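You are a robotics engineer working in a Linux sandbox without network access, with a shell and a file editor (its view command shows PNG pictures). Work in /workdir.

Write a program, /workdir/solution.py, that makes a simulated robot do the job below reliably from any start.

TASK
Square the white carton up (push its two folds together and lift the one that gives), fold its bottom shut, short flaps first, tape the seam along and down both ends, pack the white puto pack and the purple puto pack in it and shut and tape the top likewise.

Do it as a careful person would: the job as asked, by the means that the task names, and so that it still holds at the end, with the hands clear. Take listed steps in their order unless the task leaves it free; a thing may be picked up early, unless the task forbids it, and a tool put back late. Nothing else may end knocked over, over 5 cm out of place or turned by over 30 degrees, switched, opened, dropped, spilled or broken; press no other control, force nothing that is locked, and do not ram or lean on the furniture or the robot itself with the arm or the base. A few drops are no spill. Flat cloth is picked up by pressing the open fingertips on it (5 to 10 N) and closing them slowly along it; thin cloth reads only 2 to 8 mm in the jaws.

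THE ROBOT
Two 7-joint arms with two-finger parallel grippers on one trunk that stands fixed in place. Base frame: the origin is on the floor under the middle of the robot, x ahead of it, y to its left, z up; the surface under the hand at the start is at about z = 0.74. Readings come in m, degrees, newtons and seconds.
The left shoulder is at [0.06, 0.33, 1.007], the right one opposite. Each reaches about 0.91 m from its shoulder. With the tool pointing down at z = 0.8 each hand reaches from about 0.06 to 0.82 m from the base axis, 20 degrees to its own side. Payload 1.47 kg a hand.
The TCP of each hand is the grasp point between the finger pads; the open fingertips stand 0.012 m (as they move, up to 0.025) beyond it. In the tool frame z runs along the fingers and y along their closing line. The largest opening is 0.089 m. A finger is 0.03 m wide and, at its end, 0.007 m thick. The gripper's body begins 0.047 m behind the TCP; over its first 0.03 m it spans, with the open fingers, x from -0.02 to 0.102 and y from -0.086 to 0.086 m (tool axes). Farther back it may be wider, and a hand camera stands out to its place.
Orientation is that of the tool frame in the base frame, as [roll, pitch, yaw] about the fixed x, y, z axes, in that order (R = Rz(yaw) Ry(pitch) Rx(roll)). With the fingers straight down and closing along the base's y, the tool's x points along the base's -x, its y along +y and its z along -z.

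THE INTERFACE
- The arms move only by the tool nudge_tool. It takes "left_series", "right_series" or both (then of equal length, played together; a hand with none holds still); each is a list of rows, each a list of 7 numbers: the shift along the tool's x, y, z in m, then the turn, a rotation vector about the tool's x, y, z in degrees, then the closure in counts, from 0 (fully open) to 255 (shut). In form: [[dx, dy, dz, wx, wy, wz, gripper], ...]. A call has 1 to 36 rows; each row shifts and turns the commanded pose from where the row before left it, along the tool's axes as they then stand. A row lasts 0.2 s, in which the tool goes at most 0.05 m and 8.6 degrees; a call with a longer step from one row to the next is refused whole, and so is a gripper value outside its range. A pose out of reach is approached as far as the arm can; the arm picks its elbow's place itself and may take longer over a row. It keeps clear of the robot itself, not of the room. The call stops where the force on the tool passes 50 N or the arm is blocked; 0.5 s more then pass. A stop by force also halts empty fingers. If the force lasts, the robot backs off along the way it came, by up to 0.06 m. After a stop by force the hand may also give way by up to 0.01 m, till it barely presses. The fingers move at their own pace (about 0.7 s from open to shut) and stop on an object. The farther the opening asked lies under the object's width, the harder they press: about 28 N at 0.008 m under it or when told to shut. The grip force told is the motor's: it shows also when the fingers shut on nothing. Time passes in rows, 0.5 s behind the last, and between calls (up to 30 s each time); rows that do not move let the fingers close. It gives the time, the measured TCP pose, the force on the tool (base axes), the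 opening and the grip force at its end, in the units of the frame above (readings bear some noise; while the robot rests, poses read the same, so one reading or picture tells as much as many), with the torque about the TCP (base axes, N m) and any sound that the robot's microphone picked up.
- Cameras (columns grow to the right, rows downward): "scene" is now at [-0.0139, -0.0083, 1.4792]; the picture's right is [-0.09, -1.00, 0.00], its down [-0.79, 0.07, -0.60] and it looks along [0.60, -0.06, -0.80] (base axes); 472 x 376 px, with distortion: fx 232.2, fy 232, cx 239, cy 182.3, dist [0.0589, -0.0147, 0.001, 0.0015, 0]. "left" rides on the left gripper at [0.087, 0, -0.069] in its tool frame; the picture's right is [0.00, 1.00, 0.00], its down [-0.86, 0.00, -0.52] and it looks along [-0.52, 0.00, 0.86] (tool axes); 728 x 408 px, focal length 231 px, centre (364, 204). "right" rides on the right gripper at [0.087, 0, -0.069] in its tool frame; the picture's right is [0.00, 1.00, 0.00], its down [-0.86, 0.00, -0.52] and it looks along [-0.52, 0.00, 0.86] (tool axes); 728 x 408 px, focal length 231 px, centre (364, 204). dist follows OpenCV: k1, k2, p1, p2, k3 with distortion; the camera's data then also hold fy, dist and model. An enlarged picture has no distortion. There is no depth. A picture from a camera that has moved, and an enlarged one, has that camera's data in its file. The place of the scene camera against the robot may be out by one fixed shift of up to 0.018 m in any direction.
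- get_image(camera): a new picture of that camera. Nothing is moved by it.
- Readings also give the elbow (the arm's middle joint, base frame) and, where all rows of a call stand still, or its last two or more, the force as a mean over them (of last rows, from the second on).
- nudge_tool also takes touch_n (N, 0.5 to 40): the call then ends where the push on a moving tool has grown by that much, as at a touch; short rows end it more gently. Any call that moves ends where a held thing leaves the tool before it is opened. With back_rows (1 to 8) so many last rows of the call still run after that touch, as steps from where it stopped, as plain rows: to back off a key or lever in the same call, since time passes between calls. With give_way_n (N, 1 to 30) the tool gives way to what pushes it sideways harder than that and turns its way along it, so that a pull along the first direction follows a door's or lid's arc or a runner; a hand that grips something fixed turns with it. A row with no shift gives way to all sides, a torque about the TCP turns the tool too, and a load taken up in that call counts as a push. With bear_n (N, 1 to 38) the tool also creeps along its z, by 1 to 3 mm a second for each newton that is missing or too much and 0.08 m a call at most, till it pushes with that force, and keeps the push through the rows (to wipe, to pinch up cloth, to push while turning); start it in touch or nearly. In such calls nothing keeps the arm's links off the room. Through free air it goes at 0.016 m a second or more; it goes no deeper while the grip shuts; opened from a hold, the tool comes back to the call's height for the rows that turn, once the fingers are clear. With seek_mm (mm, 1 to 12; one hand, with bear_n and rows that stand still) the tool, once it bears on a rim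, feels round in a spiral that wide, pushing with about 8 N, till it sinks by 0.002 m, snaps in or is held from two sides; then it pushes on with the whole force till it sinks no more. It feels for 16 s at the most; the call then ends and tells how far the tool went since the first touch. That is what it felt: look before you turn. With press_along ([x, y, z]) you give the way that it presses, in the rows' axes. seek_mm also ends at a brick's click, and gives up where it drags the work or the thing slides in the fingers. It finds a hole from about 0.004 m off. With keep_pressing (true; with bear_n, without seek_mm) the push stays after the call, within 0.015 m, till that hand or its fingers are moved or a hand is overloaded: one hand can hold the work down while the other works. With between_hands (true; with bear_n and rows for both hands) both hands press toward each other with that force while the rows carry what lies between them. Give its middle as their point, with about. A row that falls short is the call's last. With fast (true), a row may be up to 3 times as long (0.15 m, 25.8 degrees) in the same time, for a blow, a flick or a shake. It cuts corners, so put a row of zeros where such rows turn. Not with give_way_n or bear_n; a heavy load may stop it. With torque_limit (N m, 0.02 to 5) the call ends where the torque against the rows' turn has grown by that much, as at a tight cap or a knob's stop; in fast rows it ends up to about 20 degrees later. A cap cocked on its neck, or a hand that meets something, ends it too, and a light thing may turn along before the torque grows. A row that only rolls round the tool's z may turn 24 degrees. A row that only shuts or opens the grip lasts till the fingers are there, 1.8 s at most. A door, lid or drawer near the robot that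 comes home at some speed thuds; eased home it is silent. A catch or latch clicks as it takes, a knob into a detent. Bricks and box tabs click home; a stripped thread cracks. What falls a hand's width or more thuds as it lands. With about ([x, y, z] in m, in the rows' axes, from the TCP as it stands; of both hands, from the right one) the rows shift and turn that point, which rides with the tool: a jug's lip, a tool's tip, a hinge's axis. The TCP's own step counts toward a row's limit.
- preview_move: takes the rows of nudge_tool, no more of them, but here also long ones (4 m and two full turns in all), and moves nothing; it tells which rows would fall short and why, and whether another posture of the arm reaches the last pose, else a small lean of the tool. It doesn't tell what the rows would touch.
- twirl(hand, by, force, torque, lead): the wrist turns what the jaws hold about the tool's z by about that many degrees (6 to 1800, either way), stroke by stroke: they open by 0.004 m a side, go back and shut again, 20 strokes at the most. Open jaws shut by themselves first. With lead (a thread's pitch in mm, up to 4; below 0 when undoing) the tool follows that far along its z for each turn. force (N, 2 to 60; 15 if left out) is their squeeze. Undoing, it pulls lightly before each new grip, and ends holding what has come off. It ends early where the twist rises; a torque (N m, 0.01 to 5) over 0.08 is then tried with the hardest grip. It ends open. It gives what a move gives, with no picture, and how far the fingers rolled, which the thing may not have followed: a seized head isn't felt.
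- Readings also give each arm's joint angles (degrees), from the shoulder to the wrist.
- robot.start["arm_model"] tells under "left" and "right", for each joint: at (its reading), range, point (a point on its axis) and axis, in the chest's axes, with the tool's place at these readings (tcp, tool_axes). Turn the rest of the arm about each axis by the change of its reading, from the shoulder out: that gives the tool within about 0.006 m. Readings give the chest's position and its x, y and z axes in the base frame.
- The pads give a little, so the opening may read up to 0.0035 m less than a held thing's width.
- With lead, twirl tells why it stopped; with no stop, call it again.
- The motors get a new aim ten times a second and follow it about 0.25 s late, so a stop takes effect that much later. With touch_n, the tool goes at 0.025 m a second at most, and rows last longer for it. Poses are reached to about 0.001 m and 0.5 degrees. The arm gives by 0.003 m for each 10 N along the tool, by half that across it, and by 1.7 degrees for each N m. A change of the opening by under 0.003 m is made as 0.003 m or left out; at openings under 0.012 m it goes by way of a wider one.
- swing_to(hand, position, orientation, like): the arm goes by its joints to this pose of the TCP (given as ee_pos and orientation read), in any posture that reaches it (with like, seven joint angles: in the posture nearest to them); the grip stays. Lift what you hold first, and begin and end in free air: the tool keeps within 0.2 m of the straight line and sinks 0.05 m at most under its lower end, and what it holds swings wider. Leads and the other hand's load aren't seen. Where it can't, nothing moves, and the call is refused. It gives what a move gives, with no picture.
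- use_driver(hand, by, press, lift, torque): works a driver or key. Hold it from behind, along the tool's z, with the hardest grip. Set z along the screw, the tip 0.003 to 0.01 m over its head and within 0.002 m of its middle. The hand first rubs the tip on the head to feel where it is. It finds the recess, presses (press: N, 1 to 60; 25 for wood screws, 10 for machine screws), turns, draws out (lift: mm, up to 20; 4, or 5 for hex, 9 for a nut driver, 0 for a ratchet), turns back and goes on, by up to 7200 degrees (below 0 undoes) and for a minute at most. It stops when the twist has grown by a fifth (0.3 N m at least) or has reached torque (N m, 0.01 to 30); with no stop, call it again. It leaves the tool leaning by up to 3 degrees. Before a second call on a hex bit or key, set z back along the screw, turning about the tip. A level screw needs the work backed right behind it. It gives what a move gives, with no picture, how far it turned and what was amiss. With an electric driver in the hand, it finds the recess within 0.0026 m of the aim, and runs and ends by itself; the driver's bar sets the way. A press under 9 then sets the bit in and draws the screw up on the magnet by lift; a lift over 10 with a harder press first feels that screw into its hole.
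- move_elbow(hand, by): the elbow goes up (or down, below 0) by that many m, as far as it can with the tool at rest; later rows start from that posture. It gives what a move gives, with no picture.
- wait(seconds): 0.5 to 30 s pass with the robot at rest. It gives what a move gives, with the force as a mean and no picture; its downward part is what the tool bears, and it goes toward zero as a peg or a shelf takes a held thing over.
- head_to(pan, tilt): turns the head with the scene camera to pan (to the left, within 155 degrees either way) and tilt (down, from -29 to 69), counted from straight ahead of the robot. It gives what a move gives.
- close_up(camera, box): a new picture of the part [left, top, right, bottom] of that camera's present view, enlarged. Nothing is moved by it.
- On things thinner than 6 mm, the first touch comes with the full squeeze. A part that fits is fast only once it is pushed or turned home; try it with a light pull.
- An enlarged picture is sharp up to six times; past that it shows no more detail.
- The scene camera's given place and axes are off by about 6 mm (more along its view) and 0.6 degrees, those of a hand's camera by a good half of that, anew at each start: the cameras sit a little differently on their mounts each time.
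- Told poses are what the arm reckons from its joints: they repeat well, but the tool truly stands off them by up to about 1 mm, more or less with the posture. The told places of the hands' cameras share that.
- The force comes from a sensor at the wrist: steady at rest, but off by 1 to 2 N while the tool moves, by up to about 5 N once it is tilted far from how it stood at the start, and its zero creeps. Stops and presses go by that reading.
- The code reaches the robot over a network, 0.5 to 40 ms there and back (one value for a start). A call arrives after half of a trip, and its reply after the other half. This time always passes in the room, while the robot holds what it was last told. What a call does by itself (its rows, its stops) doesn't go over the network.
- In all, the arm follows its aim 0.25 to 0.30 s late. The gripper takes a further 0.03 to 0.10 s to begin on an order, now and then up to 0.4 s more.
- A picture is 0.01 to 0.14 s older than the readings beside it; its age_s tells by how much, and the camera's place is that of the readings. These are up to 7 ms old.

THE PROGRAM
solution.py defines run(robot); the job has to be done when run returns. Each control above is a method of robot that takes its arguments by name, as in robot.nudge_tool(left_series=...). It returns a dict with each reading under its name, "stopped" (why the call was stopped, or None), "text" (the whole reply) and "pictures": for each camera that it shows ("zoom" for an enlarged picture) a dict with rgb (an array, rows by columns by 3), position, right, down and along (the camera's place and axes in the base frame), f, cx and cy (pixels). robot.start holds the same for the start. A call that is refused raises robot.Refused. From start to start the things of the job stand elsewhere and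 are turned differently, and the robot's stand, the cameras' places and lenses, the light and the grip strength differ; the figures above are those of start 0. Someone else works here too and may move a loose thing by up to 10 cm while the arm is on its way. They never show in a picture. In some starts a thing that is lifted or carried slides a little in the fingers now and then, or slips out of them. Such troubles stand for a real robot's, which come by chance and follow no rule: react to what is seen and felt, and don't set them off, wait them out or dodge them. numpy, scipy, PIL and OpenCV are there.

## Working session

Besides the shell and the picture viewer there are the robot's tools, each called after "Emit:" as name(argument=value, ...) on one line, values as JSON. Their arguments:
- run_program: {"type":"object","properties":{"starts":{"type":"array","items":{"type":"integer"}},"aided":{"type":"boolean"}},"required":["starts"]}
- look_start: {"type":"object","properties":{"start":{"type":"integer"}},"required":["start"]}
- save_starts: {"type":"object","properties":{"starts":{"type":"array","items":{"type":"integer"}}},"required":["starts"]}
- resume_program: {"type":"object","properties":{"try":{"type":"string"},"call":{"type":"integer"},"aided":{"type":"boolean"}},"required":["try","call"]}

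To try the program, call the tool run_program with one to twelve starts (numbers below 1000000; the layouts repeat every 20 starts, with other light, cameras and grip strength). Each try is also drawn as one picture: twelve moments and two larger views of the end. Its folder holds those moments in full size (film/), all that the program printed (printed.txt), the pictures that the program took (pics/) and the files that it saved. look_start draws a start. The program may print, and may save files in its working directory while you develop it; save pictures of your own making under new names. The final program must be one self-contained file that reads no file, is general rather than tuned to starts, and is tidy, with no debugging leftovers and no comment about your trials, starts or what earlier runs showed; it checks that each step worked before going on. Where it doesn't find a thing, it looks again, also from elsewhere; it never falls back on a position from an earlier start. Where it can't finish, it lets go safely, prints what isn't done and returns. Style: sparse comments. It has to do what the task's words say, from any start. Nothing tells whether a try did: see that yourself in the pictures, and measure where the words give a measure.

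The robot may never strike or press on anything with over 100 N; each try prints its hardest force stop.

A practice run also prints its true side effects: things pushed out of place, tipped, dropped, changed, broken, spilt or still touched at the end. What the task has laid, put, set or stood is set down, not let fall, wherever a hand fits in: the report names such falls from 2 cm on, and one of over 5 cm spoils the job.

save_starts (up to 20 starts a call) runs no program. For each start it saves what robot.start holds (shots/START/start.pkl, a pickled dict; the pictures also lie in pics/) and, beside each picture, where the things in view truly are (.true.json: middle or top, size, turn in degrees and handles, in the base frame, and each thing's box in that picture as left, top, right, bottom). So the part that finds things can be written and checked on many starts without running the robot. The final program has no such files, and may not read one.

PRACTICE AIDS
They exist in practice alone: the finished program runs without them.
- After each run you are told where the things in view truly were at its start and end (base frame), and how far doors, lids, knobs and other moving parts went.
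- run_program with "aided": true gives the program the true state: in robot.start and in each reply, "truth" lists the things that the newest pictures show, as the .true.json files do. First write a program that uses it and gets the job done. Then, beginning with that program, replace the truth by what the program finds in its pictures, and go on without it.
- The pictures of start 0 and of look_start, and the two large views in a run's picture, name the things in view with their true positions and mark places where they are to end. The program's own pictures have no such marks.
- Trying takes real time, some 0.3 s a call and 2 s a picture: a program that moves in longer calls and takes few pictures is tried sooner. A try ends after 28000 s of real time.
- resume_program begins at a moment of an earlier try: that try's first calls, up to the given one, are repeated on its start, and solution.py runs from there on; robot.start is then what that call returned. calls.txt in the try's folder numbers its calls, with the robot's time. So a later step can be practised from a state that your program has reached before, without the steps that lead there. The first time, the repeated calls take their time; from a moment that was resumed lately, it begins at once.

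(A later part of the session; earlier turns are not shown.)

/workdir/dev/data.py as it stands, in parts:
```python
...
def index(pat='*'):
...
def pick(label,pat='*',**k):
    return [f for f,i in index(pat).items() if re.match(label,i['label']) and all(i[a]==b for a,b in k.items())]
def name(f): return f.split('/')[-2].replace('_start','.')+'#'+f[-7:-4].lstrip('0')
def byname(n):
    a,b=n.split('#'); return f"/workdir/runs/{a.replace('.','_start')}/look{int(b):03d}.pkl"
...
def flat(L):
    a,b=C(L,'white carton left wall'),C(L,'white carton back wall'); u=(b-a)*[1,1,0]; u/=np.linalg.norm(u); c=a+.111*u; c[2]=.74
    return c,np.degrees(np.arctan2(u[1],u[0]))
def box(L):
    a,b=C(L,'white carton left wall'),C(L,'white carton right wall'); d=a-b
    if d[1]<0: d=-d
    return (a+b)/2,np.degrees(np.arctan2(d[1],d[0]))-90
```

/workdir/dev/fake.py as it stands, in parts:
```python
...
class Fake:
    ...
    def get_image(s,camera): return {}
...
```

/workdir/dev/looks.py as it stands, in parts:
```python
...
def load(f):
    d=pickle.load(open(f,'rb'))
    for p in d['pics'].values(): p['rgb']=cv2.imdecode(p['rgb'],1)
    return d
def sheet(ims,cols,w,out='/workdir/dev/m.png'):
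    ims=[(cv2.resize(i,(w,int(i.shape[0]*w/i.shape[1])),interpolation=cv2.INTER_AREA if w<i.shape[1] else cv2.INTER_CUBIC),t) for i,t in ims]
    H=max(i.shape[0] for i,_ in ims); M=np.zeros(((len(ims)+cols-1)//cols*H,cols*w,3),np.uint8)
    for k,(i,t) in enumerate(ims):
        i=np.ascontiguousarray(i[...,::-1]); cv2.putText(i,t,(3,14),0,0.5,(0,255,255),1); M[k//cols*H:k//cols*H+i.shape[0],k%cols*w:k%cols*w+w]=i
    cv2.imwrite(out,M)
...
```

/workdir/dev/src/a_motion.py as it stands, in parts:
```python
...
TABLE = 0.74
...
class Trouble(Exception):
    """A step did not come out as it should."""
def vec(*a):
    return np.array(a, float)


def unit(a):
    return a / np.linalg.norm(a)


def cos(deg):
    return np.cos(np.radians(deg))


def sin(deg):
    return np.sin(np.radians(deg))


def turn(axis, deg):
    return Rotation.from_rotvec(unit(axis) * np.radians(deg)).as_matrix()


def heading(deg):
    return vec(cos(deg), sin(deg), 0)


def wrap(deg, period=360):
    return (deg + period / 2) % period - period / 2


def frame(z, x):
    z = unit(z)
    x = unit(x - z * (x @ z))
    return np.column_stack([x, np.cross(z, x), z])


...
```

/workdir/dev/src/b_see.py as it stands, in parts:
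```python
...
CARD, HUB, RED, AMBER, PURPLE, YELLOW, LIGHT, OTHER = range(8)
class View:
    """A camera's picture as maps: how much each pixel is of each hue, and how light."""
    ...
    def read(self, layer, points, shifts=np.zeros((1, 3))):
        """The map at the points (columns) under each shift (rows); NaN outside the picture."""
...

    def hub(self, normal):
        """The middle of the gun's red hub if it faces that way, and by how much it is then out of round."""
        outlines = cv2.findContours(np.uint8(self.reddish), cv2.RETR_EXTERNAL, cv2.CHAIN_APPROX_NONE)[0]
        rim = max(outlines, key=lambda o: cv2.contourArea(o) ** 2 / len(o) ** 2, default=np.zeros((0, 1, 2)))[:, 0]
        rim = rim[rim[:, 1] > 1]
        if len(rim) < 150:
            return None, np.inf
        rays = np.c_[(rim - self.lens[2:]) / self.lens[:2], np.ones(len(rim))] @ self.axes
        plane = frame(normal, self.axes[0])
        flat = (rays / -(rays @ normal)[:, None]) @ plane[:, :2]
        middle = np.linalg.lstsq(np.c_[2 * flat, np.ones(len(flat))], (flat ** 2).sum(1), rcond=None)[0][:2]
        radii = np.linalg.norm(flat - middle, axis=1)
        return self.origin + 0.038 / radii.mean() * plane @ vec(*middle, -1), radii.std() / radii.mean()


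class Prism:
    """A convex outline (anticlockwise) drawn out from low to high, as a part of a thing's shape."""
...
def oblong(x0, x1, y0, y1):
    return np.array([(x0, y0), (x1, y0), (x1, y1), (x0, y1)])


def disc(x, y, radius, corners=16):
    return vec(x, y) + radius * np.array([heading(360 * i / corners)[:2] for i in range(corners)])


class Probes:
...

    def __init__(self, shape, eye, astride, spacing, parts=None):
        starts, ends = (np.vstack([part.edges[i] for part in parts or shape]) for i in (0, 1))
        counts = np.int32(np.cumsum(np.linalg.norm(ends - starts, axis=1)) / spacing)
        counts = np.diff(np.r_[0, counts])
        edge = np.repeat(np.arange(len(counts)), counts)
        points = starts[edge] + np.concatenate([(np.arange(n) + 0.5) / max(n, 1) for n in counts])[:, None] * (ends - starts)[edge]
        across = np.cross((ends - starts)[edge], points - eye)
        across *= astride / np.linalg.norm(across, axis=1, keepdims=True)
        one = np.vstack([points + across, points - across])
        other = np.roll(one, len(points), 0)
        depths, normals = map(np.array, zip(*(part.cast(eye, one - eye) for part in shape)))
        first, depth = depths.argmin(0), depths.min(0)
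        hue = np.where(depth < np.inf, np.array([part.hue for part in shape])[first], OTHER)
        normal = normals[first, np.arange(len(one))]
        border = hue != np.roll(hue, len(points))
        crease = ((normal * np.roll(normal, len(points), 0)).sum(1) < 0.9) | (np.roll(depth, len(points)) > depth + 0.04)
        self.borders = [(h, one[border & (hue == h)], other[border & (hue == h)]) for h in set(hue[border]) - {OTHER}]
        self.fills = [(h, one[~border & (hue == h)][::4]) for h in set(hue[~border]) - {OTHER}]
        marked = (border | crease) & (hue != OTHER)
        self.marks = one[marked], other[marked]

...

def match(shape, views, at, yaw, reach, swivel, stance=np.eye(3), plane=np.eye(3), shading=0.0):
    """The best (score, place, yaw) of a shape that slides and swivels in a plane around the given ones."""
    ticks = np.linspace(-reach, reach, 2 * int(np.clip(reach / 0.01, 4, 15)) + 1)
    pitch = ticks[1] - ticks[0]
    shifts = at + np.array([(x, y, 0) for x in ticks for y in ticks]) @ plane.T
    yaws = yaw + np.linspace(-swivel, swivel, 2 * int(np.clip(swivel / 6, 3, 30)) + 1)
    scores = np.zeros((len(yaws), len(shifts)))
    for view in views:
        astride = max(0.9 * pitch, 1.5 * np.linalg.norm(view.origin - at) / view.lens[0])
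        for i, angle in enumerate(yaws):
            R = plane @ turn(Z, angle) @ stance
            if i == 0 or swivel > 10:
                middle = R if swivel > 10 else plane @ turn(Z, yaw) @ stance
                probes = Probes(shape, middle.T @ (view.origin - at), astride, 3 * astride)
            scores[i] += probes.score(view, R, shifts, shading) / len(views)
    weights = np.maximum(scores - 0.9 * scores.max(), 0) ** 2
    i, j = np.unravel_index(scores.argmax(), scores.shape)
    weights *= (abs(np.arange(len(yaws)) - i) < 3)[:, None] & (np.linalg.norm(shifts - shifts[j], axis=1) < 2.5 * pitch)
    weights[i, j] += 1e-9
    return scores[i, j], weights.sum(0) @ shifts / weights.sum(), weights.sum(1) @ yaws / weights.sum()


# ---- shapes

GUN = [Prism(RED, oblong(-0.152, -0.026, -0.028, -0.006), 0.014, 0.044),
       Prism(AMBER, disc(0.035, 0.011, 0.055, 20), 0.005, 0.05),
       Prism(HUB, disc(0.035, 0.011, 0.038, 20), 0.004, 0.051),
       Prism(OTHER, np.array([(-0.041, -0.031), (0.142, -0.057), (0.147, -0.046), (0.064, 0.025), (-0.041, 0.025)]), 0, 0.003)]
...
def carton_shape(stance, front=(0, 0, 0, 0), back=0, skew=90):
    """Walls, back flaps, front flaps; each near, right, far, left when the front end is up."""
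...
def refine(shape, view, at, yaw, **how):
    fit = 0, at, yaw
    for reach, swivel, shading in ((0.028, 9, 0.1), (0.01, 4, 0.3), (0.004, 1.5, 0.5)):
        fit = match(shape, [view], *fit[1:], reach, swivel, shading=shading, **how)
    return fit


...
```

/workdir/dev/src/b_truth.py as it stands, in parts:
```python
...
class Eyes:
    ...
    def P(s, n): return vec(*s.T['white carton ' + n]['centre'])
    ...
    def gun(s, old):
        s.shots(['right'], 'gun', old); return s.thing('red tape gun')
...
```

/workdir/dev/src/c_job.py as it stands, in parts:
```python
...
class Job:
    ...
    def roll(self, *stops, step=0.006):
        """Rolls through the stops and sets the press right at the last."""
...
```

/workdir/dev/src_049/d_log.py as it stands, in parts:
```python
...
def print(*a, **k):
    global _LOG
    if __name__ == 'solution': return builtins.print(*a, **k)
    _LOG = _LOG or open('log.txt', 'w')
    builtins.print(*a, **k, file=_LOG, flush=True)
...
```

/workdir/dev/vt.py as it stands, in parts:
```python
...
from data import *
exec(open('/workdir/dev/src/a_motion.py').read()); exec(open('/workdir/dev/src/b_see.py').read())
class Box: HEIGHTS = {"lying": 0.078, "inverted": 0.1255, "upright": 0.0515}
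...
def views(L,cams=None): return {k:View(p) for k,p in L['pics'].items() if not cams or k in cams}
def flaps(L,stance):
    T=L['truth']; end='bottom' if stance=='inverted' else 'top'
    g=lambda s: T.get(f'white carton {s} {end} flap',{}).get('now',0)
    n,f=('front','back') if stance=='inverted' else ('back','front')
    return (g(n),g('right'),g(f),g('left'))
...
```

```bash
cd /workdir && python3 - <<'EOF'
import sys; sys.path.insert(0,'dev')
from data import *
ims=[]
for n,k in (('059.35#19','right'),('059.35#22','right'),('059.35#21','right'),('059.39#25','right'),('059.39#27','right'),('059.39#27','scene')):
    L=load(byname(n)); ims.append((L['pics'][k]['rgb'],n+k))
sheet(ims,2,640)
EOF
grep -n "yaw\|tape gun" runs/060_start39/log.txt | tail -3 | cut -c1-200
```

```text
6:      red tape gun [0.529, -0.493, 0.769] 16.0 0 
8:      red tape gun [0.529, -0.493, 0.769] 16.0 0 
22:      red tape gun [0.529, -0.499, 0.769] 5.0 0 
```

View /workdir/dev/m.png

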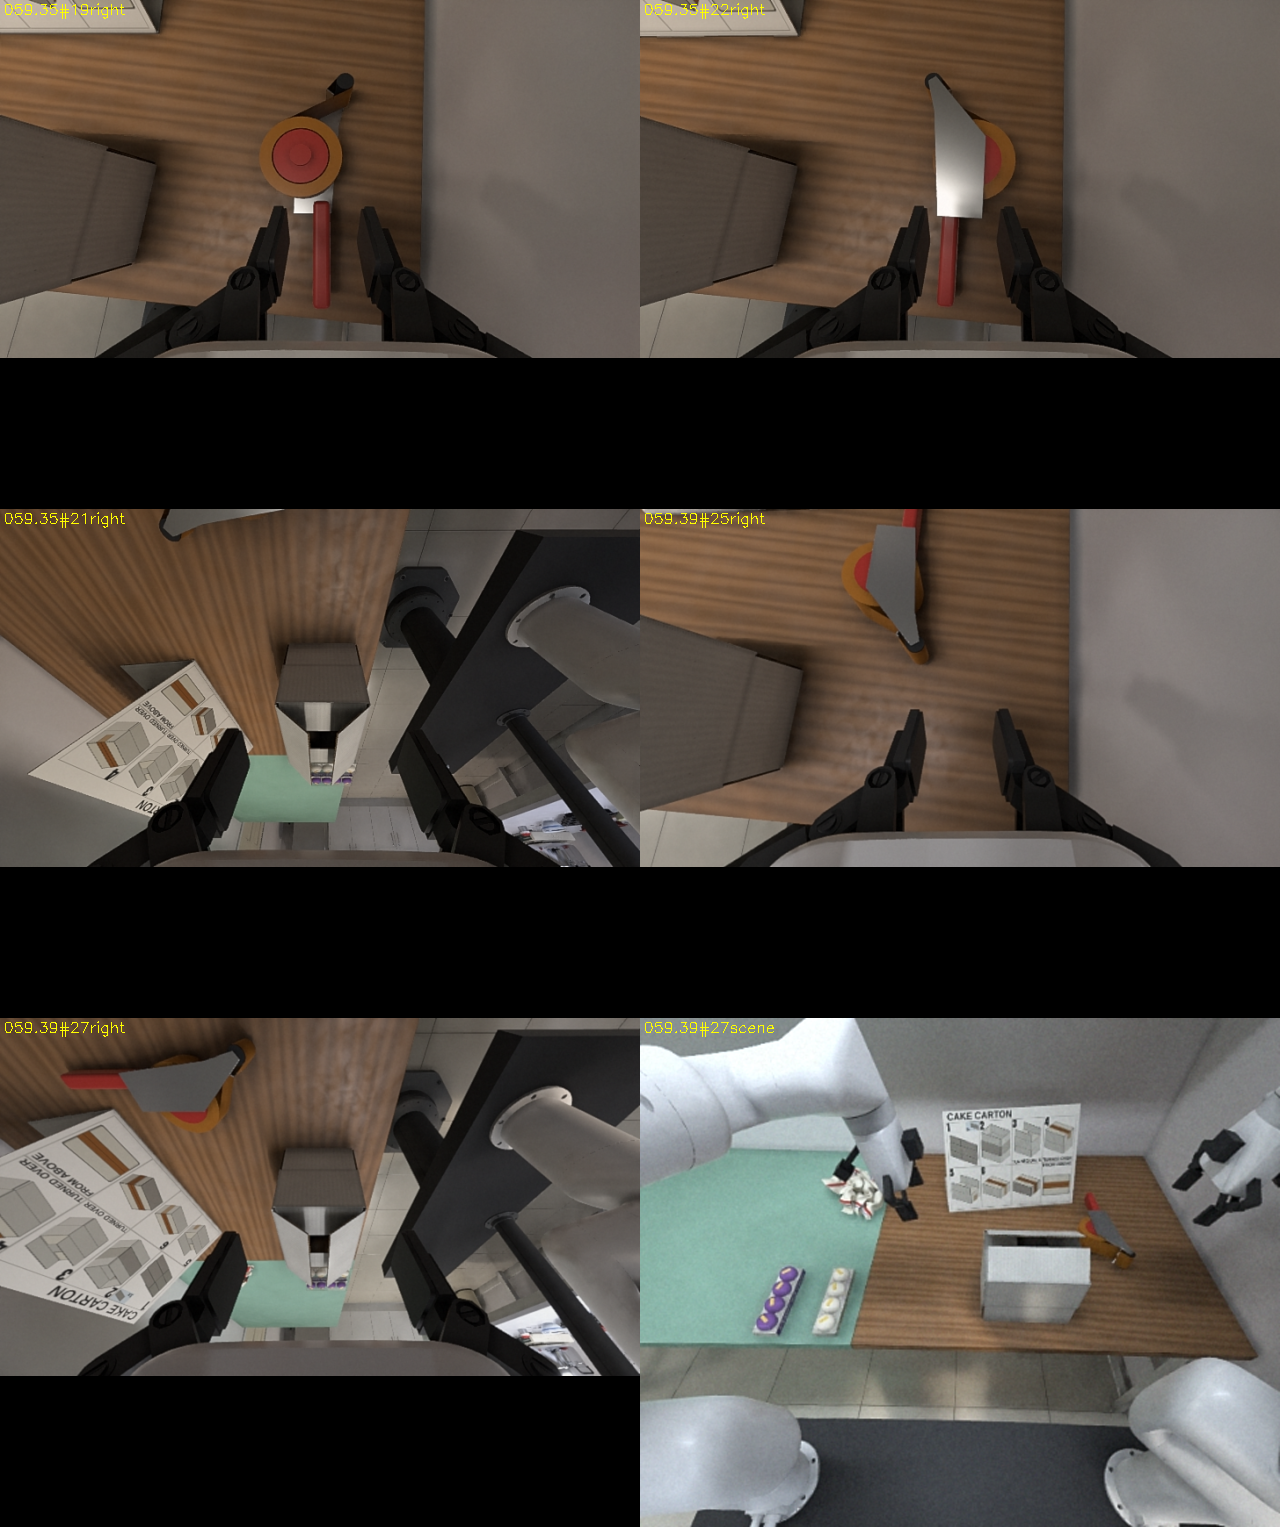

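```bash
cd /workdir/dev && cat > t13.py <<'EOF'
from vt import *
L=load(byname('059.35#22')); p=L['pics']['right']; g=L['truth']['red tape gun']; print(g)
V=View(p); FL=np.diag([1.,-1,-1]); R=turn(Z,g['yaw'])@FL
for z in (.796,):
  for u,v in ((296,216),(342,218),(345,140),(301,76),(287,78)):
    u,v=(np.array([u,v])*728/640)
    ray=np.array([(u-p['cx'])/p['f'],(v-p['cy'])/p['f'],1])@V.axes; q=V.origin+ray*(z-V.origin[2])/ray[2]
    print((R.T@(q-g['centre'])).round(3))
OVER=GUN[:3]+[Prism(CARD,np.array([(-0.041, -0.031), (0.142, -0.057), (0.147, -0.046), (0.064, 0.025), (-0.041, 0.025)]),0,.003)]
for n in ('059.35#19','059.35#22','059.35#26','059.39#25','059.39#27','059.21#19','059.25#19'):
    L=load(byname(n)); V=View(L['pics']['right']); g=L['truth']['red tape gun']; c=vec(*g['centre'][:2],.74); o=n
    for sh,st,z in ((GUN,np.eye(3),0),(OVER,FL,.056),(GUN,FL,.056)):
        r=match(sh,[V],c+z*Z+[.03,.02,0],0,.15,180,stance=st); r2=match(sh,[V],r[1],r[2],.06,10,stance=st); q=refine(sh,V,*r2[1:],stance=st)
        o+=f" | {r[0]:.2f} {q[0]:.2f} {((q[1]-c)[:2]*1000).round()} {wrap(q[2]-g['yaw']):.1f}"
    print(o)
EOF
python3 t13.py
```

```text
{'name': 'red tape gun', 'centre': [0.559, -0.535, 0.767], 'size': [0.307, 0.125, 0.058], 'yaw': 2.0, 'tilt': 176, 'foot_top_z': [0.727, 0.808], 'handles': [[0.466, -0.52, 0.761]]}
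[-0.041 -0.033 -0.029]
[-0.04   0.023 -0.029]
[ 0.059  0.024 -0.029]
[ 0.148 -0.039 -0.029]
[ 0.144 -0.058 -0.029]
059.35#19 | 0.42 0.58 [ 0. -3.] -0.2 | 0.06 0.10 [-2. -2.] 33.0 | 0.32 0.31 [-1. -3.] 34.8
059.35#22 | 0.09 0.10 [-1. -4.] -25.3 | 0.68 0.57 [1. 1.] 0.4 | 0.67 0.53 [1. 1.] 0.8
059.35#26 | 0.07 0.10 [-2. -9.] -17.7 | 0.67 0.52 [1. 1.] 0.2 | 0.55 0.43 [0. 1.] 0.5
059.39#25 | 0.06 0.09 [ 4. -0.] -30.8 | 0.46 0.44 [ 3. -1.] -0.0 | 0.37 0.39 [ 3. -2.] -0.9
059.39#27 | 0.07 0.10 [3. 5.] -19.6 | 0.58 0.49 [-0. -2.] 1.2 | 0.39 0.43 [-0. -3.] 1.4
059.21#19 | 0.50 0.53 [-0. -4.] 0.6 | 0.06 0.08 [-1. -1.] 29.6 | 0.32 0.29 [-3.  7.] 18.0
059.25#19 | 0.55 0.59 [ 7. -1.] 0.2 | 0.05 0.09 [5. 3.] 29.5 | 0.31 0.31 [ 4. 10.] 18.0
```

```bash
cd /workdir/dev && cat > t14.py <<'EOF'
from vt import *
import collections
from multiprocessing import Pool
M=collections.defaultdict(list); last=None
for f in pick('carton','057,058,059'):
    L=pickle.load(open(f,'rb')); st=L['prior'][2]; key=(name(f).split('#')[0],st,round(L['prior'][0][1],4))
    if not {'white carton left wall','white carton right wall'}<=L['fresh']: continue
    c,y=box(L)
    if L['prior'][1]==0.0: M[st,round(L['prior'][0][1],2)].append([*(c-L['prior'][0])[:2]*1000,y])
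for k,v in M.items(): v=np.array(v); print(k,len(v),np.median(v,0),v.std(0),abs(v).max(0))
def one(f):
    L=load(f); V=View(L['pics']['right']); g=L['truth']['red tape gun']; ys=np.arange(g['centre'][1]-.08,-1,-.004)
    pts=np.array([(g['centre'][0],y,.74) for y in ys]); m=np.nanmean(V.read(CARD,pts,np.outer(np.linspace(-.05,.15,9),X)),0)
    i=np.argmax(np.nan_to_num(m)>.5); return name(f),g['centre'][1],round(ys[i],3),round(ys[i]-g['centre'][1],3),m[max(i-6,0):i+7:3].round(2)
seen=set()
for f in pick('gun','057,058,059'):
    n=int(name(f).split('#')[0][4:])%20
    if n in seen: continue
    seen.add(n); print(*one(f))
def two(f):
    L=load(f); st=L['prior'][2]; T=L['truth']; c,y,_=L['prior']
    if abs(box(L)[0][2]-.74-Box.HEIGHTS[st])>.004 or T.get('white carton',{}).get('tilt',0) not in (0,90,180,1,89,91,179): return
    taped=T.get('white carton front bottom flap',{}).get('now',0)>80
    sh=carton_shape(st,flaps(L,st) if st!='lying' else (0,0,0,0),90*(taped and st!='inverted')); V=list(views(L).values())
    r=match(sh,V,c,y,.12,18); r2=match(sh,V,c+[.05,.06,0],y+10,.12,18); return name(f),L['where'].split(':')[0],r[0],np.linalg.norm(r[1]-c)*1000,r[2]-y,np.linalg.norm(r2[1]-c)*1000
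with Pool(2) as P: R=[r for r in P.map(two,pick('moved','058,059')) if r]
A=np.array([r[2:] for r in R]); print(len(A),np.percentile(A,[0,5,50,95,100],axis=0)); print([r[:2] for r in R if r[3]>16])
EOF
time python3 t14.py 2>&1 | grep -v Warn
```

```text
  pts=np.array([(g['centre'][0],y,.74) for y in ys]); m=np.nanmean(V.read(CARD,pts,np.outer(np.linspace(-.05,.15,9),X)),0)
('inverted', np.float64(-0.09)) 72 [ 0.5 -0.5  0. ] [0.765 2.517 0.256] [ 2.5   10.     0.771]
('inverted', np.float64(-0.16)) 54 [0. 0. 0.] [ 1.49  25.575  2.646] [  6.5   143.     18.841]
('lying', np.float64(-0.09)) 16 [ 1.976 -0.     0.   ] [0.966 0.765 0.297] [3.109 2.    0.771]
('upright', np.float64(-0.09)) 53 [ 1.     0.    -0.257] [11.623 27.565  1.798] [ 44.5   200.     11.862]
('upright', np.float64(-0.16)) 23 [ 0.5   -0.5   -0.256] [0.478 1.178 0.179] [1.527 2.    0.514]
('lying', np.float64(-0.04)) 1 [ 1.  21.5  0. ] [0. 0. 0.] [ 1.  21.5  0. ]
('lying', np.float64(-0.05)) 2 [ 1.25  23.    -0.128] [1.25  0.5   0.128] [ 2.5   23.5    0.257]
('lying', np.float64(-0.06)) 1 [ 2.    26.5   -0.514] [0. 0. 0.] [ 2.    26.5    0.514]
('inverted', np.float64(-0.1)) 10 [ 1.     0.    -0.257] [0.723 0.889 0.118] [2.5   2.    0.257]
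057.20#2 -0.454 -0.734 -0.28 [0.   0.   0.57 0.85 0.85]
057.23#2 -0.416 -0.632 -0.216 [0.   0.   0.66 0.75 0.68]
057.26#2 -0.416 -0.636 -0.22 [0.   0.   0.66 0.81 0.75]
057.34#2 -0.612 -0.788 -0.176 [0.   0.   0.79 0.7  0.64]
058.22#18 -0.55 -0.826 -0.276 [0.   0.   0.76 0.72 0.63]
058.29#2 -0.567 -0.783 -0.216 [0.   0.   0.89 0.88 0.86]
058.31#2 -0.549 -0.733 -0.184 [0.   0.   0.72 0.75 0.66]
058.32#2 -0.55 -0.738 -0.188 [0.   0.   0.92 0.93 0.85]
059.21#2 -0.511 -0.739 -0.228 [0.   0.   0.54 0.76 0.68]
059.24#2 -0.434 -0.634 -0.2 [0.   0.   0.77 0.88 0.87]
059.25#2 -0.606 -0.782 -0.176 [0.   0.   0.53 0.74 0.69]
059.27#2 -0.459 -0.635 -0.176 [0.   0.   0.69 0.66 0.61]
059.28#2 -0.487 -0.747 -0.26 [0.   0.   0.54 0.49 0.44]
059.30#2 -0.409 -0.633 -0.224 [0.   0.   0.79 0.86 0.82]
059.33#2 -0.4 -0.636 -0.236 [0.   0.   0.65 0.67 0.65]
059.35#2 -0.514 -0.69 -0.176 [0.   0.   0.79 0.76 0.7 ]
059.36#2 -0.466 -0.682 -0.216 [0.   0.   0.96 0.92 0.94]
059.37#2 -0.536 -0.784 -0.248 [0.   0.   0.52 0.76 0.68]
059.38#18 -0.504 -0.684 -0.18 [0.   0.   0.66 0.8  0.72]
059.39#2 -0.493 -0.681 -0.188 [0.   0.   0.81 0.87 0.83]
218 [[  0.135   0.    -11.18    0.   ]
 [  0.205   0.     -2.124   1.167]
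 [  0.354  10.      0.     10.   ]
 [  0.473  21.021   0.656  20.505]
 [  0.546  77.605   4.427  70.711]]
[('058.22#8', 'approach'), ('058.22#10', 'approach'), ('058.22#16', 'approach'), ('058.22#24', 'approach'), ('058.22#26', 'approach'), ('058.22#29', 'approach'), ('058.22#32', 'approach'), ('058.22#34', 'approach'), ('058.22#40', 'approach'), ('058.29#11', 'approach'), ('058.29#36', 'approach'), ('059.25#26', 'approach'), ('059.27#9', 'approach'), ('059.27#11', 'approach'), ('059.27#13', 'approach'), ('059.27#15', 'approach'), ('059.27#17', 'approach'), ('059.27#25', 'approach'), ('059.27#27', 'approach'), ('059.27#30', 'approach'), ('059.27#33', 'approach'), ('059.27#35', 'approach'), ('059.27#39', 'approach'), ('059.27#41', 'approach'), ('059.28#17', 'approach'), ('059.28#27', 'approach'), ('059.28#30', 'approach'), ('059.28#41', 'approach'), ('059.30#9', 'approach'), ('059.38#26', 'approach')]
real	1m38.943s
user	2m46.173s
sys	0m6.120s
```

```bash
cd /workdir && ls runs/059_start21/pics | wc -l; ls runs/059_start21/pics | tail -8; tail -3 runs/059_start21/calls.txt | cut -c1-200
cat dev/ik3.py | head -40
```

```text
244
470_right.json
470_right.png
481_left.json
481_left.png
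482_right.json
482_right.png
483_scene.json
483_scene.png
447 726.7 s get_image
448 726.7 s get_image
449 726.8 s get_image
import sys; sys.path.insert(0,'dev')
from lib1 import *
import pickle
ST=pickle.load(open('/workdir/shots/0/start.pkl','rb'))
ARM={h:Arm(ST['arm_model'][h]) for h in HANDS}
def segd(a,b,c,d,n=9):
    s=np.linspace(0,1,n)[:,None]; P=a+s*(b-a); u=d-c; k=np.clip((P-c)@u/(u@u+1e-12),0,1)[:,None]
    return np.linalg.norm(P-c-k*u,axis=1).min()
def caps(h,q):
    p,R,P,J=ARM[h].fk(q); A=J[3:].T
    sh=V(.06,.33*S[h],1.007); el=P[3]; w=p-0.247*R[:,2]
    k=sh+A[2]*((el-sh)@A[2]); f0=P[4]+A[4]*((el-P[4])@A[4]); f1=P[4]+A[4]*((w-P[4])@A[4])
    return dict(up=(sh,k,.06),el=(k,f0,.06),fore=(f0,f1,.048),wr=(f1,w,.048),hand=(w,p-.09*R[:,2],.048),cam=(p+R@V(.09,0,-.08),p+R@V(.04,0,-.16),.022),fing=(p-.07*R[:,2],p+.01*R[:,2],.025))
MAST=(V(-.08,0,.7),V(-.08,0,1.5),.03)
def clear(h,q,wall=-.66):
    c=caps(h,q); m=[]
    for n,(a,b,r) in c.items():
        m.append((segd(a,b,*MAST[:2])-r-MAST[2],n+'-mast'))
        m.append((min(a[1],b[1])-r-wall,n+'-wall'))
        if n in('up','el','fore','wr'): m.append((min(a[2],b[2])-r-.76,n+'-table'))
        if n in('fore','wr','hand','cam'):
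            for s in(1,-1): m.append((segd(a,b,V(.06,.33*s,.74),V(.06,.33*s,1.007))-r-.065,n+'-base'))
        if n in('hand','cam'): m.append((segd(a,b,*c['up'][:2])-r-.06,n+'-up'))
    return min(m)
def track(h,q,path,step=0.03):
    a=ARM[h]; Q=[]; p0,R0=a.fk(q)[:2]; worst=0
    for p,R in path:
        rv=Rot.from_matrix(R@R0.T).as_rotvec(); n=int(max(1,np.linalg.norm(p-p0)/step,np.linalg.norm(rv)/0.12))+1
        for k in range(1,n+1):
            pk=p0+(p-p0)*k/n; Rk=Rot.from_rotvec(rv*k/n).as_matrix()@R0
            for _ in range(2):
                e,J,P=a.err(q,pk,Rk); q=q+J.T@np.linalg.solve(J@J.T+1e-4*np.eye(6),e)
            Q.append(q); worst=max(worst,np.linalg.norm(e))
        p0,R0=p,R
    return np.array(Q),worst
def postures(h,p,R,n=40,seed=0):
    a=ARM[h]; rng=np.random.default_rng(seed); out=[]
    for i in range(n):
        q0=rng.uniform([-120,-80,-120,30,-170,-80,-170],[120,80,120,160,170,150,170])
        q,e=a.solve(q0,p,R,False,40)
```

```bash
cd /workdir/dev && cp -r src src_059 && python3 - <<'EOF'
s=open('src/b_see.py').read()
s=s.replace('''    def hub(self, normal):
''','''    def contrast(self, line):
        """How clearly an edge or a streak shows along a straight line of points."""
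        away = line[0] - self.origin
        across = unit(np.cross(line[-1] - line[0], away)) * max(0.003, 1.2 * np.linalg.norm(away) / self.lens[0])
        light = self.read(LIGHT, line, np.outer((1, -1, 0), across))
        return abs(np.nan_to_num(np.tanh(6 * (light - np.roll(light, 1, 0)))).mean(1)).max()

    def hub(self, normal):
''')
s=s[:s.index('# ---- shapes')]+'''def refine(shape, view, at, yaw, stance=np.eye(3)):
    fit = 0, at, yaw
    for reach, swivel, shading in ((0.028, 9, 0.1), (0.01, 4, 0.3), (0.004, 1.5, 0.5)):
        fit = match(shape, [view], *fit[1:], reach, swivel, stance, shading)
    return fit
'''
s=s.replace(", stance=np.eye(3), plane=np.eye(3), shading=0.0):",", stance=np.eye(3), shading=0.0):").replace("slides and swivels in a plane around","slides and swivels around")
s=s.replace(" for y in ticks]) @ plane.T"," for y in ticks])").replace("plane @ turn(Z, angle)","turn(Z, angle)").replace("plane @ turn(Z, yaw)","turn(Z, yaw)")
s=s.replace("spacing, parts=None):","spacing):").replace("for part in parts or shape]","for part in shape]")
open('src/b_see.py','w').write(s)
EOF
cat > src/b_eyes.py <<'EOF'


# ---- the things

FORWARD = frame(-Z, X)                    # tool down, its camera on the far side
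HELD = turn(Y, -46.5) @ FORWARD           # the tool on the gun, whose tail then bears on the palm
ROLLER = vec(0.1415, -0.0505, 0.030)      # in the gun's frame: x to the nose, z off its plate
HANDLE, BUTT, ROLL = vec(-0.058, -0.017, 0.0294), vec(-0.128, -0.017, 0.03), vec(0.035, 0.011, 0.051)
OPEN, SHUT = (0, 0, 0, 0), (90, 90, 90, 90)


def gun_shape(plate):
    outline = np.array([(-0.041, -0.032), (0.144, -0.058), (0.148, -0.04), (0.06, 0.024), (-0.041, 0.024)])
    return [Prism(RED, oblong(-0.152, -0.026, -0.028, -0.006), 0.014, 0.044), Prism(plate, outline, 0, 0.003),
            Prism(AMBER, disc(*ROLL[:2], 0.055, 20), 0.005, 0.05), Prism(HUB, disc(*ROLL[:2], 0.038, 20), 0.004, 0.051)]


def pack_shape(hue):
    buns = (-0.072, -0.024, 0.024, 0.072)
    return ([Prism(CARD, oblong(-0.099, 0.099, -0.029, 0.029), 0, 0.015)]
            + [Prism(hue, disc(x, 0, 0.023, 10), 0.02, 0.024) for x in buns]
            + [Prism(YELLOW, disc(x, 0, 0.008, 6), 0.039, 0.04) for x in buns if hue == CARD])


# How each loose thing may lie: its shape, its axes and the height of its origin.
STANCES = {"white pack": {"right way up": (pack_shape(CARD), np.eye(3), 0)},
           "purple pack": {"right way up": (pack_shape(PURPLE), np.eye(3), 0)},
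           "tape gun": {"right way up": (gun_shape(OTHER), np.eye(3), 0),
                        "over": (gun_shape(CARD), turn(X, 180), 0.056),
                        "on edge": (gun_shape(OTHER), turn(Y, -22) @ turn(X, -90), 0.052)}}
LEAST_SCORE = {"white pack": 0.22, "purple pack": 0.2, "tape gun": 0.12}


class Place:
    """Where and how a loose thing lies."""

    def __init__(self, centre, yaw, stance="right way up", score=1.0):
        self.centre, self.yaw, self.stance, self.score = vec(centre[0], centre[1], TABLE), yaw, stance, score

    def near(self, other, distance):
        return np.linalg.norm(self.centre - other.centre) < distance

    def of_gun(self, point):
        """Where a point of the gun's frame is, keeping its height."""
        lying = STANCES["tape gun"][self.stance][1] @ point
        return self.centre + turn(Z, self.yaw) @ vec(*lying[:2], point[2])


class Box(Place):
    """The carton, with the angles of its front flaps (near, right, far, left when on top) and back flaps."""

    HEIGHTS = {"flat": 0.004, "lying": 0.078, "inverted": 0.1255, "upright": 0.0515}

    def __init__(self, centre, yaw, stance, flaps=OPEN, back=0):
        super().__init__(centre, yaw, stance)
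        self.flaps, self.back = flaps, back
        self.far, self.left = heading(yaw), heading(yaw + 90)
        self.height = self.HEIGHTS[stance]
        self.top = self.centre + (self.height + 0.05) * Z
        self.face = self.top + 0.0015 * Z

    def at(self, centre, yaw):
        return Box(centre, yaw, self.stance, self.flaps, self.back)

    def folded(self, flaps):
        return Box(self.centre, self.yaw, self.stance, flaps, self.back)

    def shape(self):
        axis, across = (-X, Z) if self.stance in ("flat", "lying") else (Z, X)
        skew = 2 if self.stance == "flat" else 90
        rise, middle = 0.153 * (sin(skew) * across - cos(skew) * Y), self.height * Z
        corners = [middle + side * 0.1115 * Y + level * rise / 2 for side, level in ((1, -1), (-1, -1), (-1, 1), (1, 1))]
        panels = []
        for a, b, angle in zip(corners, np.roll(corners, -1, 0), self.flaps):
            along, half, centre = unit(b - a), np.linalg.norm(b - a) / 2, (a + b) / 2
            inward = np.cross(along, axis) * np.sign(np.cross(along, axis) @ (middle - a))
            hinge = (0.05 if half > 0.1 else 0.047) * axis
            for origin, way, length, width in (
                    (centre - 0.05 * axis, axis, 0.1, half),
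                    (centre + hinge, cos(angle) * axis + sin(angle) * inward, 0.0755, half - 0.002),
                    (centre - hinge, sin(self.back) * inward - cos(self.back) * axis, 0.0755, half - 0.002)):
                panels.append(Prism(CARD, oblong(0, length, -width, width), -0.0015, 0.0015,
                                    np.column_stack([way, along, np.cross(way, along)]), origin))
        return panels


class Eyes:
    """Finds the things in pictures and judges the work on the carton."""

    def __init__(self, robot):
        self.robot = robot
        self.scene_shift, self.bias = np.zeros(3), np.zeros(3)

    def view(self, camera):
        return View(self.robot.get_image(camera=camera)["pictures"][camera], self.scene_shift * (camera == "scene"))

    def thing(self, name, camera, around, wide=False):
        """The thing within 0.15 m of that point, or within twice that; None if it isn't seen."""
        self.latest = view = self.view(camera)
        best = Place(around, 0, score=0)
        for offset in [(0, 0)] + wide * list(itertools.product((-0.14, 0.14), repeat=2)):
            for stance, (shape, axes, height) in STANCES[name].items():
                fit = match(shape, [view], around + vec(*offset, height), 0, 0.15, 180 if name == "tape gun" else 90, axes)
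                fit = match(shape, [view], *fit[1:], 0.06, 10, axes)
                score, at, yaw = refine(shape, view, *fit[1:], axes)
                if score > best.score:
                    best = Place(at, wrap(yaw), stance, score)
            if best.score > 0.35:
                break
        return best if best.score > LEAST_SCORE[name] else None

    def table_end(self, gun):
        """How far to the right of the gun, just seen, the table goes."""
        ys = gun.centre[1] - np.arange(0.08, 0.35, 0.004)
        line = np.array([(gun.centre[0], y, TABLE) for y in ys])
        grey = np.nan_to_num(self.latest.read(CARD, line, np.outer(np.linspace(0, 0.15, 9), X))).mean(0) > 0.3
        return ys[grey.argmax() if grey.any() else -1]

    def search(self, box):
        """Roughly where the carton is, looked for over the whole width of the table."""
        views = [self.view(camera) for camera in ("left", "right", "scene")]
        _, at, yaw = max((match(box.shape(), views, vec(0.47, y, TABLE), 0, 0.25, 90) for y in (-0.3, 0.1)), key=lambda fit: fit[0])
        return box.at(at, yaw)

    def carton(self, *guesses):
        """The guess that the carton is most like, at the place where it is seen; None if it isn't."""
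        self.views = [self.view(camera) for camera in ("left", "right", "scene")]
        (score, at, yaw), box = max(((match(box.shape(), self.views, box.centre, box.yaw, 0.15, 36), box) for box in guesses),
                                    key=lambda pair: pair[0][0])
        _, places, yaws = zip(*(refine(box.shape(), view, at, yaw) for view in self.views))
        if score < 0.15 or np.linalg.norm(places[0] - places[1]) > 0.03:
            return None
        centre = (places[0] + places[1]) / 2 - self.bias
        for view, place in zip(self.views, places):
            view.origin += centre - place
        self.scene_shift = np.clip(self.scene_shift + centre - places[2], -0.035, 0.035)
        return box.at(centre, (yaws[0] + yaws[1]) / 2)

    def moved(self, box):
        views = [self.view(camera) for camera in ("left", "right", "scene")]
        score, at, _ = match(box.shape(), views, box.centre, box.yaw, 0.12, 18)
        return np.linalg.norm(at - box.centre) > 0.02 and score > 1.4 * match(box.shape(), views, box.centre, box.yaw, 0.01, 2)[0]

    def reversed(self, flat):
        """Whether the slots between the flat carton's upper flaps lie right of its middle."""
        line = flat.centre + 0.006 * Z + np.outer(np.r_[-0.12:-0.055:14j, 0.055:0.12:14j], flat.far)

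        def darkness(side):
            shifts = np.outer(0.035 * side + np.linspace(-0.012, 0.012, 25), flat.left)
            light = [np.nan_to_num(view.read(LIGHT, line, shifts)).mean(1) for view in self.views[:2]]
            return (np.median(light, 1) - np.min(light, 1)).sum()

        return darkness(-1) > 2 * darkness(1)

    def flap(self, box, out):
        """The angle at which the free edge of the flap on that side shows best."""
        half, width, low = (0.0765, 0.1, 0) if abs(out @ box.far) > 0.5 else (0.1115, 0.06, 0.003)
        hinge = box.top + half * out - low * Z + np.outer(np.linspace(-width, width, 20), np.cross(Z, out))
        return max(range(-20, 101, 5),
                   key=lambda a: sum(view.contrast(hinge + 0.0755 * (cos(a) * Z - sin(a) * out)) for view in self.views))

    def taped(self, box):
        """Whether tape covers the seam and runs down both ends."""
        astride = np.outer((-0.008, 0.008), box.far)
        for view, out in zip(self.views, (box.left, -box.left)):
            seam = box.face + np.outer(np.linspace(0, 0.1, 20), out)
            tail = box.face + 0.113 * out - np.outer(np.linspace(0.015, 0.035, 10), Z)
            if min((view.read(AMBER, line, astride) > 0.25).mean() for line in (seam, tail)) < 0.85:
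                return False
        return True

    def inside(self, name, box, side):
        """Whether the left camera sees the pack's buns along that wall of the carton."""
        line = box.centre + 0.04 * Z + np.outer(np.linspace(-0.09, 0.09, 46), box.left)
        shifts = np.outer(side * np.linspace(0.015, 0.06, 16), box.far)
        hue, least = (PURPLE, 0.3) if name == "purple pack" else (YELLOW, 0.05)
        return np.nan_to_num(self.view("left").read(hue, line, shifts)).mean(1).max() > least

    def held_gun(self, p, R):
        """The tool's axes in the frame of the gun that it holds, and the hub's place in the tool's frame."""
        view = self.view("right")
        axes = min((turn(Y, pitch) @ HELD for pitch in np.arange(-30, 30, 0.5)), key=lambda a: view.hub(R @ a[2])[1])
        hub, miss = view.hub(R @ axes[2])
        if miss > 0.03:
            raise Trouble("the tape gun isn't seen in the hand")
        return axes, R.T @ (hub - p)
EOF
```

```text
(no output)
```

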